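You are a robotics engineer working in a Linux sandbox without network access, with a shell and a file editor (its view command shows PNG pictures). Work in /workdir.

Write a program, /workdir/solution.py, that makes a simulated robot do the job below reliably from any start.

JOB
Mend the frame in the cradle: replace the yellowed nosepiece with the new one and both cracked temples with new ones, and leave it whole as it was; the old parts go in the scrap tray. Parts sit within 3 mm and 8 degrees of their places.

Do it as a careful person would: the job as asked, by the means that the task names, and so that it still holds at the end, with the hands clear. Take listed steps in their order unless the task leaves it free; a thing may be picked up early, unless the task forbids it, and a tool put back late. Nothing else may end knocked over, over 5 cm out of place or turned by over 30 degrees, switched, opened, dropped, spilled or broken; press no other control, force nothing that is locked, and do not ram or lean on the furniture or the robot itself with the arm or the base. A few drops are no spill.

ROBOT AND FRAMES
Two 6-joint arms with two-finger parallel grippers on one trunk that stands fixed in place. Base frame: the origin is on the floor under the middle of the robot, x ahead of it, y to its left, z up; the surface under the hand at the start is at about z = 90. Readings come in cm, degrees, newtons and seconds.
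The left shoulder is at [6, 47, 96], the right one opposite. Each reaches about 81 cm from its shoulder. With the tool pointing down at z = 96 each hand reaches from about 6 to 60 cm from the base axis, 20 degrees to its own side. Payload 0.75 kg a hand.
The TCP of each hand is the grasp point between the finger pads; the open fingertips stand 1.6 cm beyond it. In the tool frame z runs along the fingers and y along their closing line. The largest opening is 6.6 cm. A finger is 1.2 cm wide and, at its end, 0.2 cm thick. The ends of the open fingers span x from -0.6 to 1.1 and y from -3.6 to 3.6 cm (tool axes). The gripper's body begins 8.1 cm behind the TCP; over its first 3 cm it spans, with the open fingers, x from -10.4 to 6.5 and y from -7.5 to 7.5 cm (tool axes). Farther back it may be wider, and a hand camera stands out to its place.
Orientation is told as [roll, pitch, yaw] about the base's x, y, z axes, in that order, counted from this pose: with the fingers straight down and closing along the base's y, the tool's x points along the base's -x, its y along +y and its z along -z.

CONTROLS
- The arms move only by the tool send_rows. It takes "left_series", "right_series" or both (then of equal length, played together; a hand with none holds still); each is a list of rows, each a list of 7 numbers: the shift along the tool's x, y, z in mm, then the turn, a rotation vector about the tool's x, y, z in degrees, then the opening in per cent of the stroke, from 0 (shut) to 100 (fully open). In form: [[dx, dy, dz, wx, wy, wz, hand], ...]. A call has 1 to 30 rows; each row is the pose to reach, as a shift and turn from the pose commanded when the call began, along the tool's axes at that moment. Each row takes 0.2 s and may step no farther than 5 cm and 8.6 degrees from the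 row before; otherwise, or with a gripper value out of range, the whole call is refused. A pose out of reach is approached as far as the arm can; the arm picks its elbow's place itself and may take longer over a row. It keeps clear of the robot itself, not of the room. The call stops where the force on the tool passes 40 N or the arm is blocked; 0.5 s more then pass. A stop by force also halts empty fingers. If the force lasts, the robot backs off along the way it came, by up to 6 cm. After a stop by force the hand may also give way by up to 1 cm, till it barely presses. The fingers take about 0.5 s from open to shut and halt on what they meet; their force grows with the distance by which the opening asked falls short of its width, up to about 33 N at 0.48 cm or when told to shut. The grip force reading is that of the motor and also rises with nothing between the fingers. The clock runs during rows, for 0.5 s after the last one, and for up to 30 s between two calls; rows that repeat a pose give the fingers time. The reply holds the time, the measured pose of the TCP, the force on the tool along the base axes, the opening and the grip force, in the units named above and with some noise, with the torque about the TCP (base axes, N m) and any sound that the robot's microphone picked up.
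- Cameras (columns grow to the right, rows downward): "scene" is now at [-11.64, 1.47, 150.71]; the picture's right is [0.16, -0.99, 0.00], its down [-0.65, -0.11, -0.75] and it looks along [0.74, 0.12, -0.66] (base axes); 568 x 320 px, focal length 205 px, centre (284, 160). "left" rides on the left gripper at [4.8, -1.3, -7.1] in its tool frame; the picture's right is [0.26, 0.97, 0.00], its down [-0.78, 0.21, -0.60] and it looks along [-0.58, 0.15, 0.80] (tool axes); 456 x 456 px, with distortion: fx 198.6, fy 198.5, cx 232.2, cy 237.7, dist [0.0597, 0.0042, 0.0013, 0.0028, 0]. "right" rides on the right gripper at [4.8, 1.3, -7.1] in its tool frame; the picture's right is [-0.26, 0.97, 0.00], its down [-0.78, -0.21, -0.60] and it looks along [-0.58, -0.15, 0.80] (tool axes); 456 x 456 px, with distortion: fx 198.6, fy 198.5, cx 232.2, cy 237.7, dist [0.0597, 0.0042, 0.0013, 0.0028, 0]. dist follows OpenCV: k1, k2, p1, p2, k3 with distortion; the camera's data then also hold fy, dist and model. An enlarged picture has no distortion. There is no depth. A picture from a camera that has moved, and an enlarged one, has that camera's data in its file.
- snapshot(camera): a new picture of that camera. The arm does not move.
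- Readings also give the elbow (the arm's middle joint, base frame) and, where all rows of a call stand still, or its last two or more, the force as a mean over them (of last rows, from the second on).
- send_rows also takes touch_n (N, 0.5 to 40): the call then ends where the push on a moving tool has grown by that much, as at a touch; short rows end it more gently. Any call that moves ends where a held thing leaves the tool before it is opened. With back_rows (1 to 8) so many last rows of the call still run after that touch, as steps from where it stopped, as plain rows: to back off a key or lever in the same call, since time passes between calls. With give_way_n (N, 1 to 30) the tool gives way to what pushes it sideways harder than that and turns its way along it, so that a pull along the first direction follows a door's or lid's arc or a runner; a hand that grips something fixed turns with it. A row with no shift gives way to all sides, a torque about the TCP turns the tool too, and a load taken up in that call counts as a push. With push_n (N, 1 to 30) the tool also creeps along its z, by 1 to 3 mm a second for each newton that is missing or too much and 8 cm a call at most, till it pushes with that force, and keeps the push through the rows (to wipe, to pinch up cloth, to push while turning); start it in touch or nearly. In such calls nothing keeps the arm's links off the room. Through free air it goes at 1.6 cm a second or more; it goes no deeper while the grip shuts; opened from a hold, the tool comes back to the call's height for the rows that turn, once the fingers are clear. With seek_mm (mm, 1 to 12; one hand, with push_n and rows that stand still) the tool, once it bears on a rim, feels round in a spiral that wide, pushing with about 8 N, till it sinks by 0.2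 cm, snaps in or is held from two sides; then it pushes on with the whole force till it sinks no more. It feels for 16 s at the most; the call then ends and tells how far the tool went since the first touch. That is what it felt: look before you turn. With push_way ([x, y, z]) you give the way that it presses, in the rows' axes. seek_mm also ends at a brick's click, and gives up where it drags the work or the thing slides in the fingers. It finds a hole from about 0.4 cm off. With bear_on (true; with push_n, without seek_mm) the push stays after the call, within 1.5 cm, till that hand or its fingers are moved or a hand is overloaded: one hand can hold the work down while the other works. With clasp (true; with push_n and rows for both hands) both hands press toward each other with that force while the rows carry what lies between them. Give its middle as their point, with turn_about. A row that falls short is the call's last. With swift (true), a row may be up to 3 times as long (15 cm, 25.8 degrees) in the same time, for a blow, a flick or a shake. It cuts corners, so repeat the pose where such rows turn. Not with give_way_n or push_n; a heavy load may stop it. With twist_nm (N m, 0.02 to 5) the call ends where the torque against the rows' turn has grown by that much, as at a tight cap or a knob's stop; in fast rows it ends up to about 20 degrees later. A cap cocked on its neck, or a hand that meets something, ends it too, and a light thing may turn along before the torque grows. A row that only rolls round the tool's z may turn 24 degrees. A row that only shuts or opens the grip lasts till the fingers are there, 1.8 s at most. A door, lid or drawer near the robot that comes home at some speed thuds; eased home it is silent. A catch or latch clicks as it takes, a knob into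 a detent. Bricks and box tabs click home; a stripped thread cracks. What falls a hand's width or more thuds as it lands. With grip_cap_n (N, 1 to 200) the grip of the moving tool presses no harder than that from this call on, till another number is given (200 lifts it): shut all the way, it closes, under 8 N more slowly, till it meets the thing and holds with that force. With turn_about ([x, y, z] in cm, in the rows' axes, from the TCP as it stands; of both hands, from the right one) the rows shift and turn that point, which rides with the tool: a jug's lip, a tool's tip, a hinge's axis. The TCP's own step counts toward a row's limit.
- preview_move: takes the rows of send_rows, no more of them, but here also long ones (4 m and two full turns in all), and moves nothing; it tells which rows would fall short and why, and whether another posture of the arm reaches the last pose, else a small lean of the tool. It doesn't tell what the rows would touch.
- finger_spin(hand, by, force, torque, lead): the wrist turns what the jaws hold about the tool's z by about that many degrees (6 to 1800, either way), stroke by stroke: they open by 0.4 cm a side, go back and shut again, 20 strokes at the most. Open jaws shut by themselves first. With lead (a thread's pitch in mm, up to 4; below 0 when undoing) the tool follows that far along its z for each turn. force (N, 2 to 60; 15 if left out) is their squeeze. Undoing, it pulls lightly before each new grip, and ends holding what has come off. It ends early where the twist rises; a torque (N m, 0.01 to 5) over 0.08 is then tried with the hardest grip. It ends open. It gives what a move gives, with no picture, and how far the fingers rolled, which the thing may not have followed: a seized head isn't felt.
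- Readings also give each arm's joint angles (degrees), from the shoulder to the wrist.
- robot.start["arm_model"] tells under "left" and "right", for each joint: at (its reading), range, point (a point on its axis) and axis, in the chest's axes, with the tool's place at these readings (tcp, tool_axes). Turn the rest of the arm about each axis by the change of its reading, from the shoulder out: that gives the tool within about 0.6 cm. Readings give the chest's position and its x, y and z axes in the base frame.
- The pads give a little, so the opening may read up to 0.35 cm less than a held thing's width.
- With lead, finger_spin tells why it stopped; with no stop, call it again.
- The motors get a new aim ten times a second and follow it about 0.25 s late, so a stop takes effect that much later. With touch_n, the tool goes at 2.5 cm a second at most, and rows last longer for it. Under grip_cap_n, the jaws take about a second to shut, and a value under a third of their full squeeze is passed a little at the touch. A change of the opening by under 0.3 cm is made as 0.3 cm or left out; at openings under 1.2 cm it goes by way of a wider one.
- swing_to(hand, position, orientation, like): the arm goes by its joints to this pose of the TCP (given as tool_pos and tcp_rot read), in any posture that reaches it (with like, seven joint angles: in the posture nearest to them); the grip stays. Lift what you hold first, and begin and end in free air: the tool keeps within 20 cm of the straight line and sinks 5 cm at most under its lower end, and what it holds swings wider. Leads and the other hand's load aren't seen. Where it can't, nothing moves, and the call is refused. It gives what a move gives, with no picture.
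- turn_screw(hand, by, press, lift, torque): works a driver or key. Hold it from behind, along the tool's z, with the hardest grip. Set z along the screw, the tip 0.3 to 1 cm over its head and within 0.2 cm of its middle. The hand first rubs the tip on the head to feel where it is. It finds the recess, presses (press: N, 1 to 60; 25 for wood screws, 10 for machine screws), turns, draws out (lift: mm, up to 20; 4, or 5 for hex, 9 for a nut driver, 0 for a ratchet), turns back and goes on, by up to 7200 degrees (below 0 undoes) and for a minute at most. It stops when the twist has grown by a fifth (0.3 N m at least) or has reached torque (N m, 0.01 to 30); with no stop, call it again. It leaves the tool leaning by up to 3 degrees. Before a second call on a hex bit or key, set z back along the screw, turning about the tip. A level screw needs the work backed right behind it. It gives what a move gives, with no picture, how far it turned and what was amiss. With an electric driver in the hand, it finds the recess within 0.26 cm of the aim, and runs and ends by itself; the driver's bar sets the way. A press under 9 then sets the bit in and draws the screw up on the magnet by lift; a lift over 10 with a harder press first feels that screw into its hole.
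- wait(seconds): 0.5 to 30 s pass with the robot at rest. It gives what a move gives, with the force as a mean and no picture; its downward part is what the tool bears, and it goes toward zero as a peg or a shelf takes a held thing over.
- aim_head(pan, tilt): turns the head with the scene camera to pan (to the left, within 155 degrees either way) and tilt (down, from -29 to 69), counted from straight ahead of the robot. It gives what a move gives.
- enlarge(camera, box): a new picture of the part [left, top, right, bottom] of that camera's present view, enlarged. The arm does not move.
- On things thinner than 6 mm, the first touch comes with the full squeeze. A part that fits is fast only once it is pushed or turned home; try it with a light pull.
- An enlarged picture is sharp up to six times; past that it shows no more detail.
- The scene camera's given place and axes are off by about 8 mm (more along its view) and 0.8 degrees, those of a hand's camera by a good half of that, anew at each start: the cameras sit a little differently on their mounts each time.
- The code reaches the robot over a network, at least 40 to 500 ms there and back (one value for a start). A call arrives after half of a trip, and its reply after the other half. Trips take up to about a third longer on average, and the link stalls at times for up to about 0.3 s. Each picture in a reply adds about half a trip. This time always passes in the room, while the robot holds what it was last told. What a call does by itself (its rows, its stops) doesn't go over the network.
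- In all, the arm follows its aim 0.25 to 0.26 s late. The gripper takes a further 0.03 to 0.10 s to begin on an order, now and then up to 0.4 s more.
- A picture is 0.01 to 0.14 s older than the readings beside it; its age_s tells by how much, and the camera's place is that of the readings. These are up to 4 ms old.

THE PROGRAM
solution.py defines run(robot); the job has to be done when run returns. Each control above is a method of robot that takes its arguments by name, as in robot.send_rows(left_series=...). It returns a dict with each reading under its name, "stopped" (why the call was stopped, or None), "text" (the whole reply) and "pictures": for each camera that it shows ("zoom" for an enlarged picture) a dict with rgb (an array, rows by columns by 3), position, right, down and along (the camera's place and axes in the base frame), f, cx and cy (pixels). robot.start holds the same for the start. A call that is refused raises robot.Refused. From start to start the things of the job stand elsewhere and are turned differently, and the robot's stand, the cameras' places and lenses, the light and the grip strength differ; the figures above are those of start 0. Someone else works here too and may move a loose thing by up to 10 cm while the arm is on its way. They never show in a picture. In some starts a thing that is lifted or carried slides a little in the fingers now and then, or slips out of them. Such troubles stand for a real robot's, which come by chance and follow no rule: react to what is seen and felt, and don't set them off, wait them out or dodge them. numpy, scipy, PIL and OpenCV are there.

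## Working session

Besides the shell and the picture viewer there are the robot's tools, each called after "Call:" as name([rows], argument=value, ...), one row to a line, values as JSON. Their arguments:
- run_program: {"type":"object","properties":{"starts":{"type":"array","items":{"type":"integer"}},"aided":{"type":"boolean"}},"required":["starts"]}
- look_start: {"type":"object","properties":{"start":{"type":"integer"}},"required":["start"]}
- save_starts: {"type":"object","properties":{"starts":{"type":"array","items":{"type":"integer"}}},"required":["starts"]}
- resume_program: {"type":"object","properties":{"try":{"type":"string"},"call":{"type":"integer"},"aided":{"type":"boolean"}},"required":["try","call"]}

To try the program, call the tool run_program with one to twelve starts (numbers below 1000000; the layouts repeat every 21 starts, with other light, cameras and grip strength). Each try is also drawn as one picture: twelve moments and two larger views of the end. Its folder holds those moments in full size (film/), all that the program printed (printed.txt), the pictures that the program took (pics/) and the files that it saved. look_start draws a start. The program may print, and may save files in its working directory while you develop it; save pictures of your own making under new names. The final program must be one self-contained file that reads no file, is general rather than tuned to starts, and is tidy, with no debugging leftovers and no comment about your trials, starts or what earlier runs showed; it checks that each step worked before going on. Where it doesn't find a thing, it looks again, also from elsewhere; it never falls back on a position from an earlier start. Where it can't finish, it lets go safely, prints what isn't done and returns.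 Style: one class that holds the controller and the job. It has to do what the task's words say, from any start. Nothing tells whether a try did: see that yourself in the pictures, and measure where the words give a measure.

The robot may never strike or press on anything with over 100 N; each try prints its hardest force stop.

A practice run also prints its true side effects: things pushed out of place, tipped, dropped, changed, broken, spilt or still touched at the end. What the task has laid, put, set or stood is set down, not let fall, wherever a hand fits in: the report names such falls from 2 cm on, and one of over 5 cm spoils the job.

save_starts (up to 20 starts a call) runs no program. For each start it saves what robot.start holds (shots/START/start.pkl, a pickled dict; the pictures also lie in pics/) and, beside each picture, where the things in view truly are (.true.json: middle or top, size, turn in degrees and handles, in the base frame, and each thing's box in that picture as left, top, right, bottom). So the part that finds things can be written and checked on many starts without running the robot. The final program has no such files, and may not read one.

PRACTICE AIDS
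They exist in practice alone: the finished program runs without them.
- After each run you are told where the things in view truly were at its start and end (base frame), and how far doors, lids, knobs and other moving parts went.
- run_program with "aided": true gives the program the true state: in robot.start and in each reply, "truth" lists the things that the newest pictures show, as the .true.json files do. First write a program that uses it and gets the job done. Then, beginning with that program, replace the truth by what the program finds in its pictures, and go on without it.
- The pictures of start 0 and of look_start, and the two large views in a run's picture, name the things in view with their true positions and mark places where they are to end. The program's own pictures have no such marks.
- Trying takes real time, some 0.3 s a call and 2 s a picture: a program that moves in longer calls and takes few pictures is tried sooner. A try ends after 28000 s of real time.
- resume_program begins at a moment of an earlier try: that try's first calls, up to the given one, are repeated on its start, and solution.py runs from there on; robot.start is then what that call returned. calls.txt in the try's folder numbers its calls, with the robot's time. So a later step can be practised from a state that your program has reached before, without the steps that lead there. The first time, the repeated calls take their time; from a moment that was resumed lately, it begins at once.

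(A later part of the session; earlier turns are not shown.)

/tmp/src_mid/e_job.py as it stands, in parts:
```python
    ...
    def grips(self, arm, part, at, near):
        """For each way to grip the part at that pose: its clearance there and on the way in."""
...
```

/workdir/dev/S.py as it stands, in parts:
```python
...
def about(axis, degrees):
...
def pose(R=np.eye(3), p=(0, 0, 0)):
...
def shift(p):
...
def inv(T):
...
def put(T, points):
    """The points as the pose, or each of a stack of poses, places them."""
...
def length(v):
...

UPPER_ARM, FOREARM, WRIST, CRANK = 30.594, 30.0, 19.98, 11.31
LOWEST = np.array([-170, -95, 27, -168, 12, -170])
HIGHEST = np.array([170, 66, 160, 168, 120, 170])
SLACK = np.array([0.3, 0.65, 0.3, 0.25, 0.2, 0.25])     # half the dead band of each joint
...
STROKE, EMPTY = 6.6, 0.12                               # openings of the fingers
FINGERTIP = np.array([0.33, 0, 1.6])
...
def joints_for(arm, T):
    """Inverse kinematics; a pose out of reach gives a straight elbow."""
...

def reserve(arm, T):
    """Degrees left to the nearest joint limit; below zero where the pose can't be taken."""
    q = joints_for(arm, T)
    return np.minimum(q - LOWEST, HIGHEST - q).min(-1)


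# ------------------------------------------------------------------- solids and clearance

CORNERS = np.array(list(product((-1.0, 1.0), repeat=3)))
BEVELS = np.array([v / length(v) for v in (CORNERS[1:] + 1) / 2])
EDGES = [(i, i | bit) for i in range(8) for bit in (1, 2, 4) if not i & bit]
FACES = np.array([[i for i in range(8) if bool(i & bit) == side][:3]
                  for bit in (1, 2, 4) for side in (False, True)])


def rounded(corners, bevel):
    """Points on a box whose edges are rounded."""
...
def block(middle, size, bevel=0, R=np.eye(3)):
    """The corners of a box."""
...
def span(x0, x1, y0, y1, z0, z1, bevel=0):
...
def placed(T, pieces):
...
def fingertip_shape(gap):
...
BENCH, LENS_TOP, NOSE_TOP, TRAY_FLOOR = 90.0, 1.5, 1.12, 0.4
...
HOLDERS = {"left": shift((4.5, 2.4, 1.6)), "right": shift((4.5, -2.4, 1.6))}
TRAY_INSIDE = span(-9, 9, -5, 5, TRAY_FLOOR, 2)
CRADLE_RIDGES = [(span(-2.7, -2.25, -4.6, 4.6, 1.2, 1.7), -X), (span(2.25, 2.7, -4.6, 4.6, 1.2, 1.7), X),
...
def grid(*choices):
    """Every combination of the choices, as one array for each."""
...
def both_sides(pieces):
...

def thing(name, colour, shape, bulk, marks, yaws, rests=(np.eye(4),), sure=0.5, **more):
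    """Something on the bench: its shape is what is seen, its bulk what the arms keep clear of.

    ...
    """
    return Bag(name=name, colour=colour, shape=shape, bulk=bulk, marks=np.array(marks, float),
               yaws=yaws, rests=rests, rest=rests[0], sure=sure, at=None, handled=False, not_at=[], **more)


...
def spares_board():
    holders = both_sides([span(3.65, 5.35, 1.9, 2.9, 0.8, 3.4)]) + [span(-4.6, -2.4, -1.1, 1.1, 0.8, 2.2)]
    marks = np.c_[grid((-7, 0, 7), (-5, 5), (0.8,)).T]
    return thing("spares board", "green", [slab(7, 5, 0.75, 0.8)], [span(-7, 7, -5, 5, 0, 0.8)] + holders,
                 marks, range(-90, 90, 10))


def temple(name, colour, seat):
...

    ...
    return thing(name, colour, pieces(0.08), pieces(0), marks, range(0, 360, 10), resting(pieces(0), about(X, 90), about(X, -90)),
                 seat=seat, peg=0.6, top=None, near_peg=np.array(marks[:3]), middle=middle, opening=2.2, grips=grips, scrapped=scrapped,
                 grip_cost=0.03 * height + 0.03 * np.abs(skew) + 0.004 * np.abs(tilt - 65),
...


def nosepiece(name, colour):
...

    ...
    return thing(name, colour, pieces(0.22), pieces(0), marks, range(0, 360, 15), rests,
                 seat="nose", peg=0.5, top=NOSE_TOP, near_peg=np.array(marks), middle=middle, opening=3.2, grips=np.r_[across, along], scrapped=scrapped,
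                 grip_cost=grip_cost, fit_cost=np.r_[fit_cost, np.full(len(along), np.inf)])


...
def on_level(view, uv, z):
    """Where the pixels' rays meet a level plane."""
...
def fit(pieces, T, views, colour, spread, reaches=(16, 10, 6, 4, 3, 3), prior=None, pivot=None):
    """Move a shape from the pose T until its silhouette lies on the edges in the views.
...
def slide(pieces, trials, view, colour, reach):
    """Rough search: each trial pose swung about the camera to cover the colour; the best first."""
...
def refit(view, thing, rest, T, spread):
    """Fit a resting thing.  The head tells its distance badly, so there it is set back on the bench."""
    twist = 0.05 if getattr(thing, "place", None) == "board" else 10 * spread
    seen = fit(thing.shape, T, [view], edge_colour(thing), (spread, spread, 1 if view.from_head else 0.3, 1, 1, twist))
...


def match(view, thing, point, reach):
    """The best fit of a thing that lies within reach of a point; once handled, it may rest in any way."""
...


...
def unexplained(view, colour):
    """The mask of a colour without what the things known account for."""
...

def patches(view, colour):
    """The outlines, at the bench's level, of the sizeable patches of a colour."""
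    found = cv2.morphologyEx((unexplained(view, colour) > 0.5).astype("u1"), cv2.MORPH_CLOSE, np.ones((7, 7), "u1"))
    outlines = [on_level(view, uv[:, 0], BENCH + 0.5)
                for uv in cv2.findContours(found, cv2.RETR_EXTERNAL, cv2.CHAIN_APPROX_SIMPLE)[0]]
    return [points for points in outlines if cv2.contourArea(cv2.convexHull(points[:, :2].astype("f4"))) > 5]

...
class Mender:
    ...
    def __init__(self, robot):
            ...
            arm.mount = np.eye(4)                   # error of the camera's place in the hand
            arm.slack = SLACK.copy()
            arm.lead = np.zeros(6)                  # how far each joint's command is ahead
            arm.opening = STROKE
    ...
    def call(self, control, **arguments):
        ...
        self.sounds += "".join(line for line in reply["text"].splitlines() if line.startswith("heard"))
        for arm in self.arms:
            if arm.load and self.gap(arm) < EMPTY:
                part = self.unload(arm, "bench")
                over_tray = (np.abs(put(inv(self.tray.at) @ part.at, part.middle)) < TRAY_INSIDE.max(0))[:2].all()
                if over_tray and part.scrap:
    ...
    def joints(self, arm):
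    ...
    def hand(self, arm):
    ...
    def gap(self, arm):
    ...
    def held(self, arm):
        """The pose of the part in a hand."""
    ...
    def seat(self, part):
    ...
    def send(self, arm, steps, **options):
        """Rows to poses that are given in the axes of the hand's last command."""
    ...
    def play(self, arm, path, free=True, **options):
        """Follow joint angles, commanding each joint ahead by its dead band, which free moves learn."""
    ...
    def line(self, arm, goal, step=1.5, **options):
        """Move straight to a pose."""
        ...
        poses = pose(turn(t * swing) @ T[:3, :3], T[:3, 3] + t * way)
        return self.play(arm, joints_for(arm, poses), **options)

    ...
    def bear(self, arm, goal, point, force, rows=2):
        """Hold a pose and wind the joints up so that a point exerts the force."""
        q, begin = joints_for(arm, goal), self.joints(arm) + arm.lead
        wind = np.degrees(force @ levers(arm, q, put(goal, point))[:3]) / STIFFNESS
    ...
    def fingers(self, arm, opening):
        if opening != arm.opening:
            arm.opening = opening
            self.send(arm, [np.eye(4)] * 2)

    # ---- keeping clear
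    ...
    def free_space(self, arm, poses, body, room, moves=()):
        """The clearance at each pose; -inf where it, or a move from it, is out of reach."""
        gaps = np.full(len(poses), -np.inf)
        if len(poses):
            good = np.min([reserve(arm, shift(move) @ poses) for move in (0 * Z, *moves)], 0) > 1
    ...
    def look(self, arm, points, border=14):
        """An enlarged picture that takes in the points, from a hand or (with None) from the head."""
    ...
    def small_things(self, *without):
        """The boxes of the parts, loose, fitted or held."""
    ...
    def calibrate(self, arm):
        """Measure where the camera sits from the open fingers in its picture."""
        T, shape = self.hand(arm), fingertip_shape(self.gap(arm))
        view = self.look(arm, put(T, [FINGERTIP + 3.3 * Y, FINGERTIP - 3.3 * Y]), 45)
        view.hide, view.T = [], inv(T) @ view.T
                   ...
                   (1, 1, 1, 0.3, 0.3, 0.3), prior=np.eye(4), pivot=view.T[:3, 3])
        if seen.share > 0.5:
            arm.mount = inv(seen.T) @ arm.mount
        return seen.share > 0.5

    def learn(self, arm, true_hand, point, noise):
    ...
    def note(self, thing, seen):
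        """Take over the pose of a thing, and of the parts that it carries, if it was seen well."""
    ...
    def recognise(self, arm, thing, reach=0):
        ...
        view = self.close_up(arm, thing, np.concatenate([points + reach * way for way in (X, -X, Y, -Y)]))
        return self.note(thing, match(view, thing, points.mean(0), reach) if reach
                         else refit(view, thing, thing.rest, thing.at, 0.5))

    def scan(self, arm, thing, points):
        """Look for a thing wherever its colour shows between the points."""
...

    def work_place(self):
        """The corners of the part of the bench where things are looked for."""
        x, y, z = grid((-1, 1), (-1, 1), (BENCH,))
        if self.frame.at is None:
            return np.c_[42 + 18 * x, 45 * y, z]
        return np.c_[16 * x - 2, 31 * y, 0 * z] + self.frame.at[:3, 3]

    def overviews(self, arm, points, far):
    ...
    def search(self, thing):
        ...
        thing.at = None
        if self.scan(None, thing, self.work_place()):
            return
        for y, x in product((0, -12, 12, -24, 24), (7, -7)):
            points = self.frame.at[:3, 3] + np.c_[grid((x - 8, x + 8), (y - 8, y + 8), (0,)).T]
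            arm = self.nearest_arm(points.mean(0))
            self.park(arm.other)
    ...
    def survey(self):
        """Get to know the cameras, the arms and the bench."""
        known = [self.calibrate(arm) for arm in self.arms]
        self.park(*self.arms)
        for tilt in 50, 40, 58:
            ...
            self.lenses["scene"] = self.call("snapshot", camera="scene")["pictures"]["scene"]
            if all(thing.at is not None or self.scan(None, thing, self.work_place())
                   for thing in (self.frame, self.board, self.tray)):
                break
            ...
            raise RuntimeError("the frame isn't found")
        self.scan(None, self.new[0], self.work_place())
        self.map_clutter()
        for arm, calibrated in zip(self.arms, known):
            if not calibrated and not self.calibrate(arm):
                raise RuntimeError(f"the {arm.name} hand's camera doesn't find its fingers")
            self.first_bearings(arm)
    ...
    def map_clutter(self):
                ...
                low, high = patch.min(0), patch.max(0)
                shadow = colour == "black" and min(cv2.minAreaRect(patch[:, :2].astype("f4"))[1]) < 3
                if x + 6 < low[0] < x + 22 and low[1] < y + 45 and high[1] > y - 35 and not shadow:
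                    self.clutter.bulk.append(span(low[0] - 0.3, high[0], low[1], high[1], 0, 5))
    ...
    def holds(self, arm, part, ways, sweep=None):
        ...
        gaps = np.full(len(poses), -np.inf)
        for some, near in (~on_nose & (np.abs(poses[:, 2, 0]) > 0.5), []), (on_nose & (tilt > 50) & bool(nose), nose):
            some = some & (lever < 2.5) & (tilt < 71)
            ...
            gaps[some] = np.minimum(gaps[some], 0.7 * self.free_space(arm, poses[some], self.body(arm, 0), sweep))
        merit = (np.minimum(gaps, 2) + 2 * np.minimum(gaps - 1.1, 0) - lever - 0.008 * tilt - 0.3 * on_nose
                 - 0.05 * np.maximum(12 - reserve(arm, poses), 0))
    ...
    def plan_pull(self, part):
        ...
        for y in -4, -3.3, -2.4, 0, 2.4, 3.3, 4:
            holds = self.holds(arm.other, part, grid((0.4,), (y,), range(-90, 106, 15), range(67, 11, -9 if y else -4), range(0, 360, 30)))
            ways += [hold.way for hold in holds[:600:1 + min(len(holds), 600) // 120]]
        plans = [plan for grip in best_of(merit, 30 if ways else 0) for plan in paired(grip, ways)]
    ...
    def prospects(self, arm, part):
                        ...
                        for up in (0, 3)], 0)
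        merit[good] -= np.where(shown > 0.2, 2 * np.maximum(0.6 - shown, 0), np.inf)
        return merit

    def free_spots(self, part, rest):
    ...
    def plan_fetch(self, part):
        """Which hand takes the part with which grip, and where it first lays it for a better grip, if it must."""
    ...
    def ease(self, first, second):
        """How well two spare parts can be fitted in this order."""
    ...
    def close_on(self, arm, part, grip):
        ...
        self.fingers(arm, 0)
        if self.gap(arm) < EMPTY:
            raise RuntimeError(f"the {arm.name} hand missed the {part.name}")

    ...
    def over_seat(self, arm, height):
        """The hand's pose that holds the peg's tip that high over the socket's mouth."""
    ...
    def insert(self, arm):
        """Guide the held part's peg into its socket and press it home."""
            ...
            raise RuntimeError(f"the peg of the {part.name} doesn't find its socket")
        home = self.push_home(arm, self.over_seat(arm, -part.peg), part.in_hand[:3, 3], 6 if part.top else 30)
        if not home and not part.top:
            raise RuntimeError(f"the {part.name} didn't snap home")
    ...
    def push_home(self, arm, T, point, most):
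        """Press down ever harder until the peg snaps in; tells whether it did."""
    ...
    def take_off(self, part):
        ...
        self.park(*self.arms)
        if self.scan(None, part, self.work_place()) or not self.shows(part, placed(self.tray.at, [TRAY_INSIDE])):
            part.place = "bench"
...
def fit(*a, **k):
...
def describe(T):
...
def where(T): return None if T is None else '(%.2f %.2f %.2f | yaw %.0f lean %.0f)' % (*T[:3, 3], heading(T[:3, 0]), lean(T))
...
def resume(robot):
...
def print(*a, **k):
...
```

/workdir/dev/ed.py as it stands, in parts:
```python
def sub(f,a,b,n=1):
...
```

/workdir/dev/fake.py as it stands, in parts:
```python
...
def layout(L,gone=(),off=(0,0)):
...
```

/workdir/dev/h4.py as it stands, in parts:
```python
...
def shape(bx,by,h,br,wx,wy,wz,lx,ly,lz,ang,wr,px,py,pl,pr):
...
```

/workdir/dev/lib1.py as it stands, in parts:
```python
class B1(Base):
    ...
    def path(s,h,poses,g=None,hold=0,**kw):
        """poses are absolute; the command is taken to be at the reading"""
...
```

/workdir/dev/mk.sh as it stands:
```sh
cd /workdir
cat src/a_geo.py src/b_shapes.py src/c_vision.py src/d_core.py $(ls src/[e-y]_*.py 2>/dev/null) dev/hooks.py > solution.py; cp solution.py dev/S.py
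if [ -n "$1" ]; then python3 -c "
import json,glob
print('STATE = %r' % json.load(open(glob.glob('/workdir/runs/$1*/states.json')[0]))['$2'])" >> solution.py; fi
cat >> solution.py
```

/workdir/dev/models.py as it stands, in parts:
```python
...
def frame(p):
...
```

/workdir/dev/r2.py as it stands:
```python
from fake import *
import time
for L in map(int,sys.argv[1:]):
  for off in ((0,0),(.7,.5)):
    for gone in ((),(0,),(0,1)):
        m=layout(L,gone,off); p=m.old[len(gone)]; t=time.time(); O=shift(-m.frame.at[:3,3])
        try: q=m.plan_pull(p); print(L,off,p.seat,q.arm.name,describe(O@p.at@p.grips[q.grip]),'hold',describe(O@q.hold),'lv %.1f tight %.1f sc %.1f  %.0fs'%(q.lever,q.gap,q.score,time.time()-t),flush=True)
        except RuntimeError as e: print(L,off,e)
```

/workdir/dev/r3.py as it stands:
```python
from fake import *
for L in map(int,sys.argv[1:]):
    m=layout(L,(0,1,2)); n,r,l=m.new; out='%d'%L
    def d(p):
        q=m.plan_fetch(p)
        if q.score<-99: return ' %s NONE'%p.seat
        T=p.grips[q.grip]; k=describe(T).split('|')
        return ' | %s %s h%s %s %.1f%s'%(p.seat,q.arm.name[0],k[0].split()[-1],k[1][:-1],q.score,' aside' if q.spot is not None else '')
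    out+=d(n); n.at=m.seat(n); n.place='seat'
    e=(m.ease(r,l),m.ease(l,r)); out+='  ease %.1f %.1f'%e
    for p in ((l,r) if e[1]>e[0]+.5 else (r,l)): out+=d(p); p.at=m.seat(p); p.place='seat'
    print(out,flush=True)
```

View /tmp/m.png

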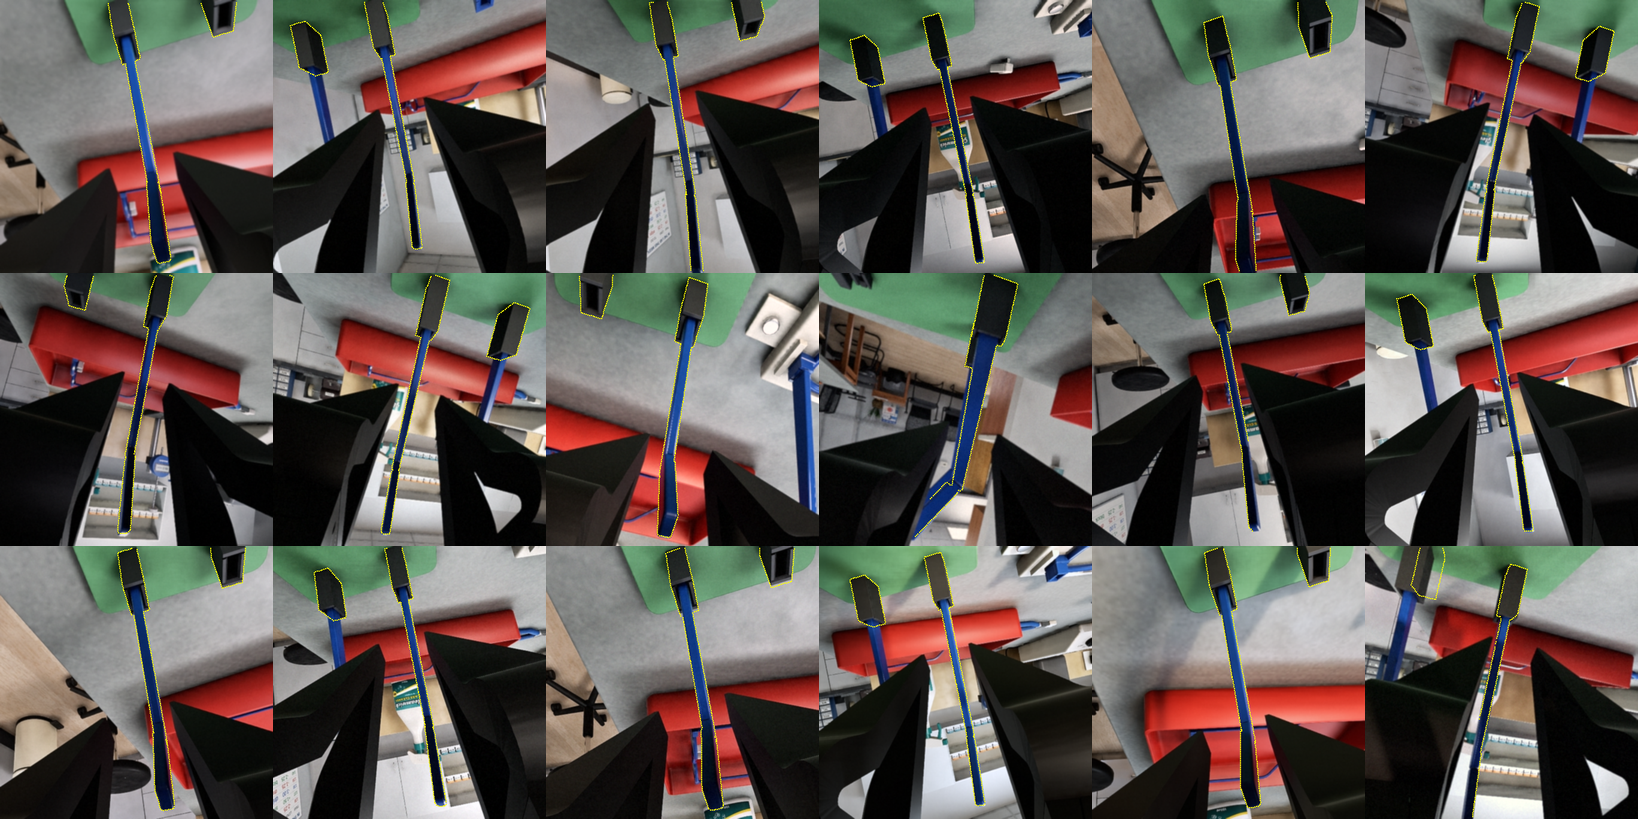

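```bash
cd /workdir; cat dev/ed.py; python3 - <<'E'
import sys; sys.path.insert(0,'dev'); from ed import *
# reach
sub(A,'''def reserve(arm, T):
    """Degrees left to the nearest joint limit; below zero where the pose can't be taken."""
    q = joints_for(arm, T)
    return np.minimum(q - LOWEST, HIGHEST - q).min(-1)
''','''def reserve(arm, T):
    """Degrees that the hand may lean before a joint's limit or the end of its reach; below zero beyond."""
    q = joints_for(arm, T)
    stretch = length(T[..., :3, 3] - WRIST * T[..., :3, 2] - arm.shoulder)
    return np.minimum(np.minimum(q - LOWEST, HIGHEST - q).min(-1), np.degrees((REACH - stretch) / WRIST))


def within_reach(arm, T):
    """The pose, leant about the fingertips by as little as brings it within the arm's reach."""
    tip = put(T, FINGERTIP)
    wrist, shoulder = put(T, -WRIST * Z) - tip, arm.shoulder - tip
    cosines = np.array([wrist @ shoulder, (wrist @ wrist + shoulder @ shoulder - REACH ** 2) / 2])
    now, most = np.degrees(np.arccos(np.clip(cosines / length(wrist) / length(shoulder), -1, 1)))
    axis = np.cross(wrist, shoulder)
    return shift(tip) @ pose(about(axis / length(axis), max(now - most, 0))) @ shift(-tip) @ T
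''')
sub(A,'UPPER_ARM, FOREARM, WRIST, CRANK = 30.594, 30.0, 19.98, 11.31\nLOWEST = np.array([-170, -95, 27, -168, 12, -170])',
 'UPPER_ARM, FOREARM, WRIST, CRANK = 30.594, 30.0, 19.98, 11.31\nREACH = 60.3                                            # from the shoulder to the wrist\nLOWEST = np.array([-170, -95, 12, -168, 12, -170])')
sub(D,'''        return self.play(arm, joints_for(arm, poses), **options)''','''        return self.play(arm, joints_for(arm, np.array([within_reach(arm, T) for T in poses])), **options)''')
sub(D,'''        q, begin = joints_for(arm, goal), self.joints(arm) + arm.lead''','''        q, begin = joints_for(arm, within_reach(arm, goal)), self.joints(arm) + arm.lead''')
# fingers
sub(D,'''        if opening != arm.opening:
            arm.opening = opening
            self.send(arm, [np.eye(4)] * 2)
''','''        """Open or shut the fingers.  A grip is eased first, or what it holds would spring out."""
        if opening != arm.opening:
            holding = arm.opening == 0 and self.gap(arm) > EMPTY
            for cap in (8, 1) if holding else ():
                self.send(arm, [np.eye(4)] * 2, grip_cap_n=cap)
            arm.opening = opening
            self.send(arm, [np.eye(4)] * 2, grip_cap_n=1 if holding else 200)
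''')
# holds on the nosepiece
sub(F,'(on_nose & (tilt > 50) & bool(nose), nose)','(on_nose & flat & bool(nose), nose)')
sub(F,'''        gaps = np.full(len(poses), -np.inf)
        for some, near in''','''        gaps, flat = np.full(len(poses), -np.inf), (tilt > 62) & (np.cos(np.radians(spin)) > 0.92)
        for some, near in''')
# clutter
sub(C,'''def patches(view, colour):
    """The outlines, at the bench's level, of the sizeable patches of a colour."""
    found = cv2.morphologyEx((unexplained(view, colour) > 0.5).astype("u1"), cv2.MORPH_CLOSE, np.ones((7, 7), "u1"))
''','''def patches(view, colour):
    """The outlines, at the bench's level, of the sizeable patches of a colour; narrow black ones are shadows."""
    narrow = int(2.8 * view.f / length(on_level(view, view.size / 2, BENCH) - view.T[:3, 3])) if colour == "black" else 1
    found = cv2.morphologyEx((unexplained(view, colour) > 0.5).astype("u1"), cv2.MORPH_CLOSE, np.ones((7, 7), "u1"))
    found = cv2.morphologyEx(found, cv2.MORPH_OPEN, np.ones((narrow | 1, narrow | 1), "u1"))
''')
sub(Ee,'''                shadow = colour == "black" and min(cv2.minAreaRect(patch[:, :2].astype("f4"))[1]) < 3
''','')
sub(Ee,' and not shadow:',':')
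# holders
sub(B,'''    holders = both_sides([span(3.65, 5.35, 1.9, 2.9, 0.8, 3.4)]) + [span(-4.6, -2.4, -1.1, 1.1, 0.8, 2.2)]
''','''    bulk = [span(-7, 7, -5, 5, 0, 0.8), span(-4.6, -2.4, -1.1, 1.1, 0.8, 2.2), *HOLDER_SHAPES]
''')
sub(B,'[span(-7, 7, -5, 5, 0, 0.8)] + holders,\n                 marks,','bulk, marks,')
sub(B,'TRAY_INSIDE =','HOLDER_SHAPES = [span(3.65, 5.35, y - 0.5, y + 0.5, 0.8, 3.4) for y in (2.4, -2.4)]\nTRAY_INSIDE =')
sub(B,'at=None, handled=False','at=None, place=None, handled=False')
sub(C,'getattr(thing, "place", None) == "board"','thing.place == "board"')
sub(C,'''def match(view''','''def fit_in_holder(view, part):
    """Fit a temple on the board together with the holders, since a shank alone tells its distance badly."""
    holders = placed(inv(HOLDERS[part.seat]), HOLDER_SHAPES)
    whole = holders + [np.maximum(piece, (-9, -9, holders[0][:, 2].max())) for piece in part.shape[:2]]
    starts = [part.at, *slide(part.shape[:2], [part.at], view, part.colour, view.f / 10)]
    seen = max((fit(whole, T, [view], None, (0.7, 0.7, 0.5, 1.5, 1.5, 2), (24, 16, 10, 6, 4, 3), part.at)
                for T in starts), key=worth)
    view.hide += placed(seen.T, holders)
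    return refit(view, part, part.rest, seen.T, 0.15) if seen.share > 0.65 else Bag(share=0, count=0)


def match(view''')
sub(Ee,'''        return self.note(thing, match(view, thing, points.mean(0), reach) if reach
                         else refit(view, thing, thing.rest, thing.at, 0.5))
''','''        if reach:
            return self.note(thing, match(view, thing, points.mean(0), reach))
        if thing.place == "board":
            return self.note(thing, fit_in_holder(view, thing))
        return self.note(thing, refit(view, thing, thing.rest, thing.at, 0.5))
''')
# widths
sub(B,'opening=2.2, grips=grips,','opening=2.2, grips=grips, widths=np.where(by_edges, 0.78, 0.34),')
sub(B,'grips=np.r_[across, along],','grips=np.r_[across, along], widths=np.full(len(grip_cost), 1.85),')
sub(G,'''        if self.gap(arm) < EMPTY:
            raise RuntimeError(f"the {arm.name} hand missed''','''        if not 0.7 < self.gap(arm) / part.widths[grip] < 1.4:
            raise RuntimeError(f"the {arm.name} hand missed''')
# tiles
sub(Ee,'''    def work_place(self):
        """The corners of the part of the bench where things are looked for."""
        x, y, z = grid((-1, 1), (-1, 1), (BENCH,))
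        if self.frame.at is None:
            return np.c_[42 + 18 * x, 45 * y, z]
        return np.c_[16 * x - 2, 31 * y, 0 * z] + self.frame.at[:3, 3]
''','''    def regions(self):
        """The corners of the part of the bench where things are looked for, then those of its pieces."""
        middle, half = ((42, 0, BENCH), (18, 45, 0)) if self.frame.at is None else (put(self.frame.at, -2 * X), (16, 31, 0))
        square = CORNERS[::2]
        pieces = [square * (0.55, 0.27, 0) + (x, y, 0) for y, x in product((0, -0.38, 0.38, -0.75, 0.75), (0.45, -0.45))]
        return [middle + corners * half for corners in [square, *pieces]]

    def glance(self, thing, thorough=False):
        """Look for a thing from the head."""
        return any(self.scan(None, thing, points) for points in self.regions()[:None if thorough else 1])
''')
sub(Ee,'''        if self.scan(None, thing, self.work_place()):
            return
        for y, x in product((0, -12, 12, -24, 24), (7, -7)):
            points = self.frame.at[:3, 3] + np.c_[grid((x - 8, x + 8), (y - 8, y + 8), (0,)).T]
''','''        if self.glance(thing, thorough=True):
            return
        for points in self.regions()[1:]:
''')
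sub(Ee,'''            if all(thing.at is not None or self.scan(None, thing, self.work_place())
                   for thing in (self.frame, self.board, self.tray)):''','''            if all(thing.at is not None or self.glance(thing, thorough=True) for thing in (self.frame, self.board, self.tray)):''')
sub(Ee,'self.scan(None, self.new[0], self.work_place())','self.glance(self.new[0])')
sub(G,'self.scan(None, part, self.work_place())','self.glance(part)')
# push without re-orienting the nosepiece
sub(G,'''        home = self.push_home(arm, self.over_seat(arm, -part.peg), part.in_hand[:3, 3], 6 if part.top else 30)
''','''        T = shift((self.seat(part) - self.held(arm))[:3, 3]) @ self.hand(arm) if part.top else self.over_seat(arm, -part.peg)
        home = self.push_home(arm, T, part.in_hand[:3, 3], 6 if part.top else 30)
''')
E
grep -n work_place src/*; bash dev/mk.sh </dev/null; cd dev; (python3 r3.py 0 1 2 3 4 5 6 7 8 9 > /tmp/a3.txt &  python3 r3.py 10 11 12 13 14 15 16 17 18 19 > /tmp/b3.txt; wait); cat /tmp/a3.txt /tmp/b3.txt
```

```text
def sub(f,a,b,n=1):
    s=open(f).read(); assert s.count(a)>=1,(f,a); assert n==0 or s.count(a)==n,(f,a,s.count(a)); open(f,'w').write(s.replace(a,b))
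def block(f,start,end,new):
    s=open(f).read(); a=s.index(start); b=s.index(end,a+1) if end else len(s); open(f,'w').write(s[:a]+new+s[b:])
A,B,C,D,Ee,F,G=['/workdir/src/'+n for n in ('a_geo.py','b_shapes.py','c_vision.py','d_core.py','e_see.py','f_plan.py','g_job.py')]
H='/workdir/dev/hooks.py'
0 | nose r h0.3  180 24 0 2.1 aside  ease 1.3 2.0 | left r h4.0  0 54 0 2.0 | right r h3.9  0 46 0 2.2
1 | nose r h0.4  180 48 180 1.2 aside  ease 1.6 2.0 | right r h3.9  0 46 0 1.6 | left r h3.9  0 46 0 2.5
2 | nose l h0.2  0 0 0 2.8  ease 1.9 1.8 | right l h4.0  0 54 0 1.9 | left l h3.9  0 46 0 2.2
3 | nose r h0.3  0 24 0 3.9  ease 1.6 2.0 | right r h3.9  0 46 0 1.6 | left r h3.9  0 46 0 2.5
4 | nose l h0.3  180 24 180 3.8  ease 0.6 1.8 | left l h5.6  -90 54 0 1.8 | right l h3.9  0 46 0 2.7
5 | nose r h0.3  0 8 0 3.1  ease 1.6 2.0 | right r h3.9  0 46 0 1.6 | left r h3.9  0 46 0 2.5
6 | nose l h0.2  0 0 -180 4.0  ease 1.9 1.8 | right l h3.0  0 54 0 1.9 | left l h3.9  0 46 0 2.2
7 | nose r h0.3  -112 44 150 1.2 aside  ease 2.1 1.8 | right l h3.9  0 46 0 2.1 | left l h3.9  0 46 0 2.2
8 | nose l h0.3  180 8 180 3.1  ease -inf 1.8 | left l h5.6  -90 54 0 1.8 | right r h3.9  0 46 0 2.1
9 | nose r h0.3  -130 21 -29 1.4 aside  ease 1.6 2.0 | right r h3.9  0 46 0 1.6 | left r h3.9  0 46 0 2.5
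10 | nose r h0.3  0 16 180 3.7  ease 1.6 2.0 | right r h3.9  0 46 0 1.6 | left r h3.9  0 46 0 2.5
11 | nose r h0.3  180 16 180 2.5 aside  ease 1.5 2.0 | left r h4.0  0 54 0 2.0 | right r h3.9  0 46 0 2.2
12 | nose r h0.3  0 24 0 3.9  ease 1.4 2.1 | left r h3.9  0 46 0 2.1 | right r h7.3  0 30 0 2.1
13 | nose r h0.3  0 16 0 3.7  ease 1.5 1.9 | right r h3.9  0 46 0 1.5 | left r h2.9  0 46 0 1.7
14 | nose l h0.2  0 0 0 4.0  ease 1.6 1.8 | right l h4.0  0 54 0 2.0 | left l h2.9  0 46 0 1.6
15 | nose r h0.3  180 32 180 1.8 aside  ease 1.3 2.0 | left r h4.0  0 54 0 2.0 | right r h3.9  0 46 0 2.2
16 | nose l h0.3  0 24 0 1.8  ease 1.3 1.9 | left r h4.0  0 54 0 1.9 | right r h7.3  0 30 0 2.1
17 | nose l h0.3  180 8 0 2.3  ease -1.1 1.8 | left l h4.2  -90 62 0 1.8 | right r h5.6  90 54 0 1.8
18 | nose l h0.3  0 16 180 3.9  ease 1.2 1.8 | left l h5.6  -90 54 0 1.8 | right l h3.9  0 46 0 2.9
19 | nose l h0.3  -128 41 -31 1.7 aside  ease -inf 1.8 | left l h4.2  -90 62 0 1.8 | right r h3.9  0 46 0 2.1
```

```bash
cd /workdir/dev; cat > r3.py <<'E'
from fake import *
for L in map(int,sys.argv[1:]):
    m=layout(L,(0,1,2)); n,r,l=m.new; out='%d'%L
    def d(p):
        s=''
        for k in range(2):
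            q=m.plan_fetch(p)
            if q.score<-99: return s+' %s NONE'%p.seat
            T=p.grips[q.grip]; k=describe(T).split('|')
            s+=' | %s %s h%s %s %.1f r%.0f'%(p.seat[0],q.arm.name[0],k[0].split()[-1],k[1][:-1],q.score,reserve(q.arm,p.at@T))
            if q.spot is None: return s+'/%.0f/%.0f'%(reserve(q.arm,m.seat(p)@T),reserve(q.arm,shift(2.5*Z)@m.seat(p)@T))
            p.at=q.spot; s+=' aside'
        return s
    out+=d(n); n.at=m.seat(n); n.place='seat'
    e=(m.ease(r,l),m.ease(l,r))
    for p in ((l,r) if e[1]>e[0]+.5 else (r,l)): out+=d(p); p.at=m.seat(p); p.place='seat'
    print(out,flush=True)
E
(python3 r3.py 0 1 2 3 4 5 6 7 8 9 > /tmp/a3.txt &  python3 r3.py 10 11 12 13 14 15 16 17 18 19 > /tmp/b3.txt; wait); cat /tmp/a3.txt /tmp/b3.txt; (python3 r2.py 0 2 6 > /tmp/a3.txt &  python3 r2.py 8 12 17 > /tmp/b3.txt; wait); cat /tmp/a3.txt /tmp/b3.txt
```

```text
0 | n r h0.3  180 24 0 2.1 r30 aside | n r h0.3  0 24 0 3.9 r24/14/12 | l r h4.0  0 54 0 2.0 r50/9/8 | r r h3.9  0 46 0 2.2 r45/38/35
1 | n r h0.4  180 48 180 1.2 r7 aside | n r h0.3  0 24 0 3.9 r44/14/12 | r r h3.9  0 46 0 1.6 r19/38/35 | l r h3.9  0 46 0 2.5 r24/6/4
2 | n l h0.2  0 0 0 2.8 r28/35/32 | r l h4.0  0 54 0 1.9 r7/40/42 | l l h3.9  0 46 0 2.2 r16/28/31
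3 | n r h0.3  0 24 0 3.9 r32/14/12 | r r h3.9  0 46 0 1.6 r28/38/35 | l r h3.9  0 46 0 2.5 r33/6/4
4 | n l h0.3  180 24 180 3.8 r34/18/16 | l l h5.6  -90 54 0 1.8 r30/47/50 | r l h3.9  0 46 0 2.7 r11/40/43
5 | n r h0.3  0 8 0 3.1 r32/5/2 | r r h3.9  0 46 0 1.6 r29/38/35 | l r h3.9  0 46 0 2.5 r33/6/4
6 | n l h0.2  0 0 -180 4.0 r40/26/23 | r l h3.0  0 54 0 1.9 r16/35/37 | l l h3.9  0 46 0 2.2 r24/24/27
7 | n r h0.3  -112 44 150 1.2 r23 aside | n l h0.3  180 16 0 3.9 r42/24/22 | r l h3.9  0 46 0 2.1 r17/40/43 | l l h3.9  0 46 0 2.2 r29/28/31
8 | n l h0.3  180 8 180 3.1 r24/11/9 | l l h5.6  -90 54 0 1.8 r21/45/47 | r r h3.9  0 46 0 2.1 r27/13/11
9 | n r h0.3  -130 21 -29 1.4 r9 aside | n r h0.3  0 24 0 3.9 r16/14/12 | r r h3.9  0 46 0 1.6 r19/38/35 | l r h3.9  0 46 0 2.5 r25/6/4
10 | n r h0.3  0 16 180 3.7 r12/11/8 | r r h3.9  0 46 0 1.6 r16/38/35 | l r h3.9  0 46 0 2.5 r21/6/4
11 | n r h0.3  180 16 180 2.5 r15 aside | n r h0.3  0 24 0 3.9 r42/14/12 | l r h4.0  0 54 0 2.0 r42/9/8 | r r h3.9  0 46 0 2.2 r37/38/35
12 | n r h0.3  0 24 0 3.9 r28/18/16 | l r h3.9  0 46 0 2.1 r14/13/11 | r r h7.3  0 30 0 2.1 r34/27/24
13 | n r h0.3  0 16 0 3.7 r39/10/7 | r r h3.9  0 46 0 1.5 r11/38/35 | l r h2.9  0 46 0 1.7 r15/7/5
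14 | n l h0.2  0 0 0 4.0 r22/35/32 | r l h4.0  0 54 0 2.0 r9/40/42 | l l h2.9  0 46 0 1.6 r20/27/30
15 | n r h0.3  180 32 180 1.8 r12 aside | n r h0.3  0 24 0 3.9 r42/14/12 | l r h4.0  0 54 0 2.0 r31/9/8 | r r h3.9  0 46 0 2.2 r26/38/35
16 | n l h0.3  0 24 0 1.8 r5/10/7 | l r h4.0  0 54 0 1.9 r14/9/8 | r r h7.3  0 30 0 2.1 r34/24/21
17 | n l h0.3  180 8 0 2.3 r4/22/19 | l l h4.2  -90 62 0 1.8 r27/45/47 | r r h5.6  90 54 0 1.8 r42/19/17
18 | n l h0.3  0 16 180 3.9 r15/41/40 | l l h5.6  -90 54 0 1.8 r35/47/50 | r l h3.9  0 46 0 2.9 r25/40/43
19 | n l h0.3  -128 41 -31 1.7 r17 aside | n l h0.2  0 0 -180 4.0 r24/18/15 | l l h4.2  -90 62 0 1.8 r14/46/48 | r r h3.9  0 46 0 2.1 r45/13/11
0 (0, 0) left left (0.8 5.8 8.1 | -90 54 0) hold (0.6 4.1 1.8 | 7 50 -179) lv 1.2 tight 1.2 sc 1.4  5s
0 (0, 0) right left (0.8 -6.9 10.2 | -90 62 180) hold (0.3 -3.5 1.9 | 21 61 0) lv 1.4 tight 1.1 sc 1.0  5s
0 (0, 0) nose left (0.1 0.5 2.6 | -103 32 180) hold (0.5 -3.3 1.8 | 28 48 16) lv 2.0 tight 1.6 sc 0.8  6s
0 (0.7, 0.5) left left (0.8 5.8 8.1 | -90 54 0) hold (0.6 4.1 1.8 | 7 50 -179) lv 1.2 tight 1.2 sc 1.4  5s
0 (0.7, 0.5) right left (0.8 -6.9 10.2 | -90 62 180) hold (0.3 -3.5 1.9 | 21 61 0) lv 1.4 tight 1.1 sc 1.0  5s
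0 (0.7, 0.5) nose left (0.1 0.5 2.6 | -103 32 180) hold (-0.1 -3.0 1.8 | 33 45 24) lv 1.8 tight 1.5 sc 0.8  6s
2 (0, 0) left left (0.8 5.8 5.7 | -90 62 0) hold (1.3 0.5 3.7 | 36 67 -8) lv 1.9 tight 1.6 sc 0.4  2s
2 (0, 0) right left (0.8 -6.9 10.2 | -90 62 180) hold (0.3 -3.0 1.9 | 30 61 -2) lv 1.4 tight 1.1 sc 0.9  3s
2 (0, 0) nose left (0.1 0.0 2.6 | 180 24 180) hold (-0.1 -3.7 1.8 | 34 55 47) lv 2.1 tight 1.2 sc 0.5  3s
2 (0.7, 0.5) left left (0.8 5.8 5.7 | -90 62 0) hold (1.3 0.5 3.7 | 37 67 -9) lv 1.9 tight 1.6 sc 0.3  2s
2 (0.7, 0.5) right left (0.8 -6.9 10.2 | -90 62 180) hold (0.1 -3.2 1.9 | 35 60 -7) lv 1.5 tight 1.1 sc 0.9  3s
2 (0.7, 0.5) nose left (0.2 0.7 2.5 | 0 0 -77) hold (-0.2 -2.9 1.8 | 57 54 -28) lv 1.9 tight 1.3 sc 0.5  3s
6 (0, 0) left left (0.8 5.8 5.7 | -90 62 0) hold (1.3 0.5 3.7 | 40 69 -5) lv 1.9 tight 1.5 sc 0.1  2s
6 (0, 0) right left (0.8 -6.9 10.2 | -90 62 180) hold (0.3 -2.9 1.9 | 31 62 3) lv 1.4 tight 1.1 sc 0.6  3s
6 (0, 0) nose left (0.2 0.6 2.6 | -103 16 180) hold (-0.1 -2.6 1.9 | 35 61 11) lv 1.7 tight 1.2 sc 0.4  2s
6 (0.7, 0.5) there is no way to pull the cracked left temple
6 (0.7, 0.5) right left (0.8 -6.9 10.2 | -90 62 0) hold (0.3 -2.9 1.9 | 31 62 6) lv 1.4 tight 1.1 sc 0.4  3s
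6 (0.7, 0.5) nose left (0.2 0.6 2.6 | -103 16 180) hold (0.3 -2.6 1.9 | 31 61 14) lv 1.6 tight 1.2 sc 0.2  3s
8 (0, 0) left left (0.8 5.8 5.7 | -90 62 0) hold (1.5 0.3 3.7 | 14 62 -17) lv 1.9 tight 2.0 sc 1.1  4s
8 (0, 0) right left (0.8 -6.9 10.2 | -90 62 180) hold (0.4 -3.3 1.9 | 17 61 21) lv 1.3 tight 1.2 sc 1.1  5s
8 (0, 0) nose left (0.2 0.6 2.6 | -103 16 180) hold (0.3 -3.2 1.8 | 40 51 40) lv 1.9 tight 1.7 sc 1.0  5s
8 (0.7, 0.5) left left (0.8 5.8 5.7 | -90 62 0) hold (1.5 0.3 3.7 | 14 62 -18) lv 1.9 tight 2.0 sc 1.1  3s
8 (0.7, 0.5) right left (0.8 -6.9 10.2 | -90 62 180) hold (0.4 -3.3 1.9 | 19 61 26) lv 1.3 tight 1.2 sc 1.1  5s
8 (0.7, 0.5) nose left (0.2 0.6 2.6 | -103 16 180) hold (0.4 -3.1 1.8 | 38 52 38) lv 1.8 tight 1.6 sc 0.9  6s
12 (0, 0) left left (0.8 5.8 8.2 | -90 62 0) hold (0.6 3.9 1.9 | 2 58 -1) lv 1.2 tight 1.3 sc 1.4  5s
12 (0, 0) right left (0.8 -7.0 10.3 | -90 78 0) hold (0.2 -3.4 1.9 | 22 59 20) lv 1.5 tight 1.1 sc 0.7  5s
12 (0, 0) nose left (0.2 0.5 2.6 | -90 40 180) hold (1.1 -2.5 1.8 | 53 41 30) lv 1.6 tight 1.4 sc 0.7  6s
12 (0.7, 0.5) left left (0.8 5.8 8.2 | -90 62 0) hold (0.6 3.9 1.9 | 2 58 -1) lv 1.2 tight 1.3 sc 1.4  5s
12 (0.7, 0.5) right left (0.8 -7.0 10.3 | -90 78 0) hold (0.2 -3.4 1.9 | 22 59 20) lv 1.5 tight 1.1 sc 0.7  5s
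12 (0.7, 0.5) nose left (0.2 0.5 2.6 | -90 40 180) hold (1.1 -2.5 1.8 | 54 41 31) lv 1.6 tight 1.4 sc 0.7  6s
17 (0, 0) left left (0.8 5.8 5.7 | -90 62 0) hold (1.4 0.4 3.7 | 28 64 -9) lv 1.9 tight 2.0 sc 1.1  3s
17 (0, 0) right left (0.8 -6.9 10.2 | -90 62 0) hold (0.3 -3.2 1.9 | 19 62 22) lv 1.4 tight 1.3 sc 1.2  4s
17 (0, 0) nose left (0.2 0.7 2.5 | -103 8 180) hold (0.5 -3.0 1.8 | 44 53 36) lv 1.8 tight 1.4 sc 0.9  4s
17 (0.7, 0.5) left left (0.8 5.8 5.7 | -90 62 0) hold (1.4 0.4 3.7 | 28 65 -7) lv 1.9 tight 2.0 sc 1.1  3s
17 (0.7, 0.5) right left (0.8 -6.9 10.2 | -90 62 0) hold (0.3 -3.2 1.9 | 18 61 24) lv 1.4 tight 1.3 sc 1.1  4s
17 (0.7, 0.5) nose left (0.2 0.7 2.5 | -103 8 180) hold (0.0 -2.9 1.8 | 41 54 36) lv 1.8 tight 1.4 sc 0.9  4s
```

```bash
cd /workdir; python3 - <<'E'
import sys; sys.path.insert(0,'dev'); from ed import *
sub(F,'(on_nose & flat & bool(nose), nose)','(on_nose & (tilt > 50) & bool(nose), nose)')
sub(F,'- 0.008 * tilt - 0.3 * on_nose','- 0.008 * tilt - on_nose * np.where(flat, 0.3, 2.5)')
sub(F,'''            holds = self.holds(arm.other, part, grid((0.4,), (y,), range(-90, 106, 15), range(67, 11, -9 if y else -4), range(0, 360, 30)))
''','''            angles = ((range(-90, 106, 15), range(13, 68, 9), range(0, 360, 30)) if y else
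                      (range(-60, 91, 6), range(52, 71, 3), range(-42, 43, 14)))
            holds = self.holds(arm.other, part, grid((0.4,), (y,), *angles))
''')
sub(F,'''        merit[good] -= np.where(shown > 0.2, 2 * np.maximum(0.6 - shown, 0), np.inf)
''','''        merit[good] -= np.where(shown > 0.2, 2 * np.maximum(0.6 - shown, 0), np.inf)
        merit[good] -= 0.12 * np.maximum((11 if part.top else 6) - reserve(arm, shift(2.5 * Z) @ poses), 0)
''')
E
bash dev/mk.sh </dev/null; cd dev; sed -i 's/for gone in ((),(0,),(0,1)):/for gone in ((),(0,),(0,1))[:int(os.environ.get("N",3))]:/; s/^import time/import time,os/' r2.py; (N=1 python3 r2.py 2 6 8 17> /tmp/a3.txt &  python3 r3.py 1 5 8 10 13 16 17 > /tmp/b3.txt; wait); cat /tmp/a3.txt /tmp/b3.txt
```

```text
2 (0, 0) left left (0.8 5.8 5.7 | -90 62 0) hold (1.4 0.5 3.7 | 35 66 -9) lv 1.9 tight 1.7 sc 0.4  3s
2 (0.7, 0.5) left left (0.8 5.8 5.7 | -90 62 0) hold (1.3 0.5 3.7 | 38 67 -10) lv 1.9 tight 1.6 sc 0.3  3s
6 (0, 0) left left (0.8 5.8 5.7 | -90 62 0) hold (1.3 0.5 3.7 | 40 69 -5) lv 1.9 tight 1.4 sc 0.1  2s
6 (0.7, 0.5) left left (0.8 5.8 5.6 | -90 54 0) hold (1.3 0.5 3.7 | 44 71 -3) lv 1.9 tight 1.1 sc -0.3  2s
8 (0, 0) left left (0.8 5.8 5.7 | -90 62 0) hold (1.5 0.3 3.7 | 20 62 -8) lv 1.9 tight 2.2 sc 1.1  4s
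8 (0.7, 0.5) left left (0.8 5.8 5.7 | -90 62 0) hold (1.5 0.2 3.7 | 15 62 -1) lv 1.9 tight 2.5 sc 1.1  4s
1 | n r h0.4  180 48 180 1.2 r7 aside | n r h0.3  0 24 0 3.9 r44/14/12 | r r h3.9  0 46 0 1.6 r19/38/35 | l r h3.9  0 46 0 2.2 r24/6/4
5 | n r h0.3  90 10 90 2.1 r30/8/6 | r r h3.9  0 46 0 1.6 r29/38/35 | l r h3.9  0 46 0 2.2 r33/6/4
8 | n l h0.2  0 0 0 3.1 r33/17/14 | l l h5.6  -90 54 0 1.8 r21/45/47 | r r h3.9  0 46 0 2.1 r27/13/11
10 | n r h0.3  0 24 0 3.4 r3/14/12 | r r h3.9  0 46 0 1.6 r16/38/35 | l r h3.9  0 46 0 2.2 r21/6/4
13 | n r h0.3  0 24 0 3.7 r39/14/12 | r r h3.9  0 46 0 1.5 r11/38/35 | l r h4.0  0 54 0 1.7 r12/9/8
16 | n l h0.3  0 24 0 1.3 r5/10/7 | l r h4.0  0 54 0 1.9 r14/9/8 | r r h7.3  0 30 0 2.1 r34/24/21
17 | n l h0.3  180 8 0 2.3 r4/22/19 | l l h4.2  -90 62 0 1.8 r27/45/47 | r r h5.6  90 54 0 1.8 r42/19/17
```

```bash
cd /workdir; python3 - <<'E'
import sys; sys.path.insert(0,'dev'); from ed import *
sub(F,'np.where(flat, 0.3, 2.5)','np.where(flat, 0.7, 2.5)')
sub(F,'(tilt > 62) &','(tilt > 64) &')
sub(Ee,'''        if seen.share > 0.5:
            arm.mount = inv(seen.T) @ arm.mount
        return seen.share > 0.5
''','''        if seen.share > 0.5:
            arm.mount, arm.calibrated = inv(seen.T) @ arm.mount, True
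''')
sub(Ee,'''        known = [self.calibrate(arm) for arm in self.arms]
''','''        for arm in self.arms:
            self.calibrate(arm)
''')
sub(Ee,'''        T, shape = self.hand(arm), fingertip_shape(self.gap(arm))
''','''        if arm.calibrated:
            return
        T, shape = self.hand(arm), fingertip_shape(self.gap(arm))
''')
sub(Ee,'''        for arm, calibrated in zip(self.arms, known):
            if not calibrated and not self.calibrate(arm):
''','''        for arm in self.arms:
            self.calibrate(arm)
            if not arm.calibrated:
''')
sub(D,'''            arm.slack = SLACK.copy()
''','''            arm.calibrated = False
            arm.slack = SLACK.copy()
''')
E
sed -n 15,62p runs/042_start122/log.txt | cut -c1-170
```

```text
  travel 24 right (26.0 -38.0 116.4 | 45 10 -0)
MARK survey25 call 25 t 39.3 cpu 3
PULL cracked left temple left (40.4 20.2 95.7 | -91 62 -0) hold (41.1 14.3 93.4 | 22 54 -104) lever 1.9 gap 2.1 score 1.2
  travel 27 left (36.5 25.5 98.5 | -91 62 -0)
  locate 28 left True (0.87, 240) [-0.53  0.41 -0.63]
  travel 29 left (26.0 38.0 116.4 | -45 10 0)
  travel 31 right (36.6 12.4 99.4 | 22 54 -104)
  locate 33 right True (0.85, 257) [ 0.12 -0.25  0.19]
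  travel 34 right (41.1 14.3 95.7 | 22 54 -104)
   >> 39 stopped in row 4 (right hand): the force on the tool changed by as much as was asked; the commanded pose now lies on the row's line, as far along as the tool got
   >> 40 stopped in row 2 (right hand): the force on the tool changed by as much as was asked; the commanded pose now lies on the row's line, as far along as the tool got
  touch 40 [-0.03  0.09  0.29]
    bear 41 right -10 [ 0.01  0.01 -0.05] [-3.9, -10.5, 9.6]
  travel 42 left (40.5 23.3 97.3 | -91 62 -0)
  locate 43 left True (0.71, 330) [-0.04 -0.17 -0.05]
  trim 48 [0.08] -> [ 0.06 -0.01  0.13]
  gripped 49 0.83 [0.01 0.   0.11]
    bear 50 right -13 [-0.01  0.02 -0.12] [-0.3, -0.3, 14.7]
    bear 51 left 4 [-0.01  0.01  0.01] [-0.2, 0.6, -3.4]
    bear 52 right -17 [-0.01  0.02 -0.12] [0.8, 1.9, 21.1]
    bear 53 left 6 [-0.    0.01  0.01] [0.8, -1.2, -5.0]
   >> 54 heard: pop
    bear 54 right -21 [-0.    0.03 -0.13] [-6.3, -18.5, 23.3]
    bear 55 left 8 [ 0.04 -0.09  0.31] [-1.1, 1.1, -6.0]
    bear 57 right 0 [ 0.01  0.08 -0.12] [0.6, 3.5, 1.5]
  lift off 60 False iou 0.62
  travel 61 right (41.1 14.4 96.0 | 23 54 -104)
  touch 67 [0.   0.09 0.1 ]
  lift off 71 True iou 0.46
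MARK pull71 call 71 t 107.9 cpu 7
  travel 72 right (26.0 -38.0 116.4 | 45 10 -0)
  travel 74 left (42.2 30.8 97.0 | -14 28 -180)
  note 75 scrap tray True 0.68 110 (39.45 32.66 90.00 | yaw 0 lean 0)
  let go 79 cracked left temple tray (45.49 29.86 91.49 | yaw -104 lean 90) low 91.27
MARK discard80 call 80 t 131.4 cpu 8
  travel 81 left (26.0 38.0 116.4 | -45 10 0)
  note 83 cracked left temple False 0.00 0 None
  shows 84 cracked left temple True area 8.31
PULL cracked right temple left (40.3 7.5 100.2 | -91 62 -0) hold (39.8 11.5 91.9 | 19 63 24) lever 1.4 gap 1.3 score 1.1
  travel 85 left (36.4 17.4 108.8 | -91 47 -0)
  locate 86 left True (0.95, 319) [0.26 0.31 0.04]
  travel 87 left (26.0 38.0 116.4 | -45 10 0)
  travel 89 right (36.8 14.3 97.2 | 19 63 24)
  locate 91 right True (0.66, 299) [ 0.84  0.24 -0.51]
  travel 92 right (39.8 11.5 94.2 | 19 63 24)
   >> 95 stopped in row 4 (right hand): the force on the tool changed by as much as was asked; the commanded pose now lies on the row's line, as far along as the tool got
  touch 95 [0.21 0.11 0.23]
    bear 96 right -10 [ 0.01 -0.   -0.08] [-2.5, -9.0, 12.5]
```

```bash
cd /workdir; bash dev/mk.sh 042_start122 pull71 <<'E'
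def test(robot):
    m=resume(robot); a=m.right; a.opening=0; a.lead=np.zeros(6); P=put(m.frame.at,block(1.5*Z,np.array([5,14,2])))
    T0=m.hand(a); ims=[]
    def shot():
        v=m.look(None,P); v.hide=v.hide+m.small_things(); s=fit(m.frame.shape,m.frame.at,[v],'blue',(1,1,.3,3,3,3))
        print(put(m.hand(a),FINGERTIP)-put(T0,FINGERTIP), m.gap(a), m.now['right_ft_force'], where(s.T), s.share)
        ims.append(np.clip(v.image,0,255).astype('u1'))
    shot()
    m.line(a,shift(1*Z)@T0,free=False); shot()
    m.line(a,shift(2*Z)@T0,free=False); shot()
    m.line(a,T0,free=False); shot()
    m.line(a,T0@shift(-1.5*Z),free=False); shot()
    m.line(a,shift(3*Z)@T0@shift(-2.5*Z),free=False); shot()
    Image.fromarray(np.concatenate([np.concatenate(ims[:3],1),np.concatenate(ims[3:],1)],0)).save('seq.png')
E
```

```text
(no output)
```

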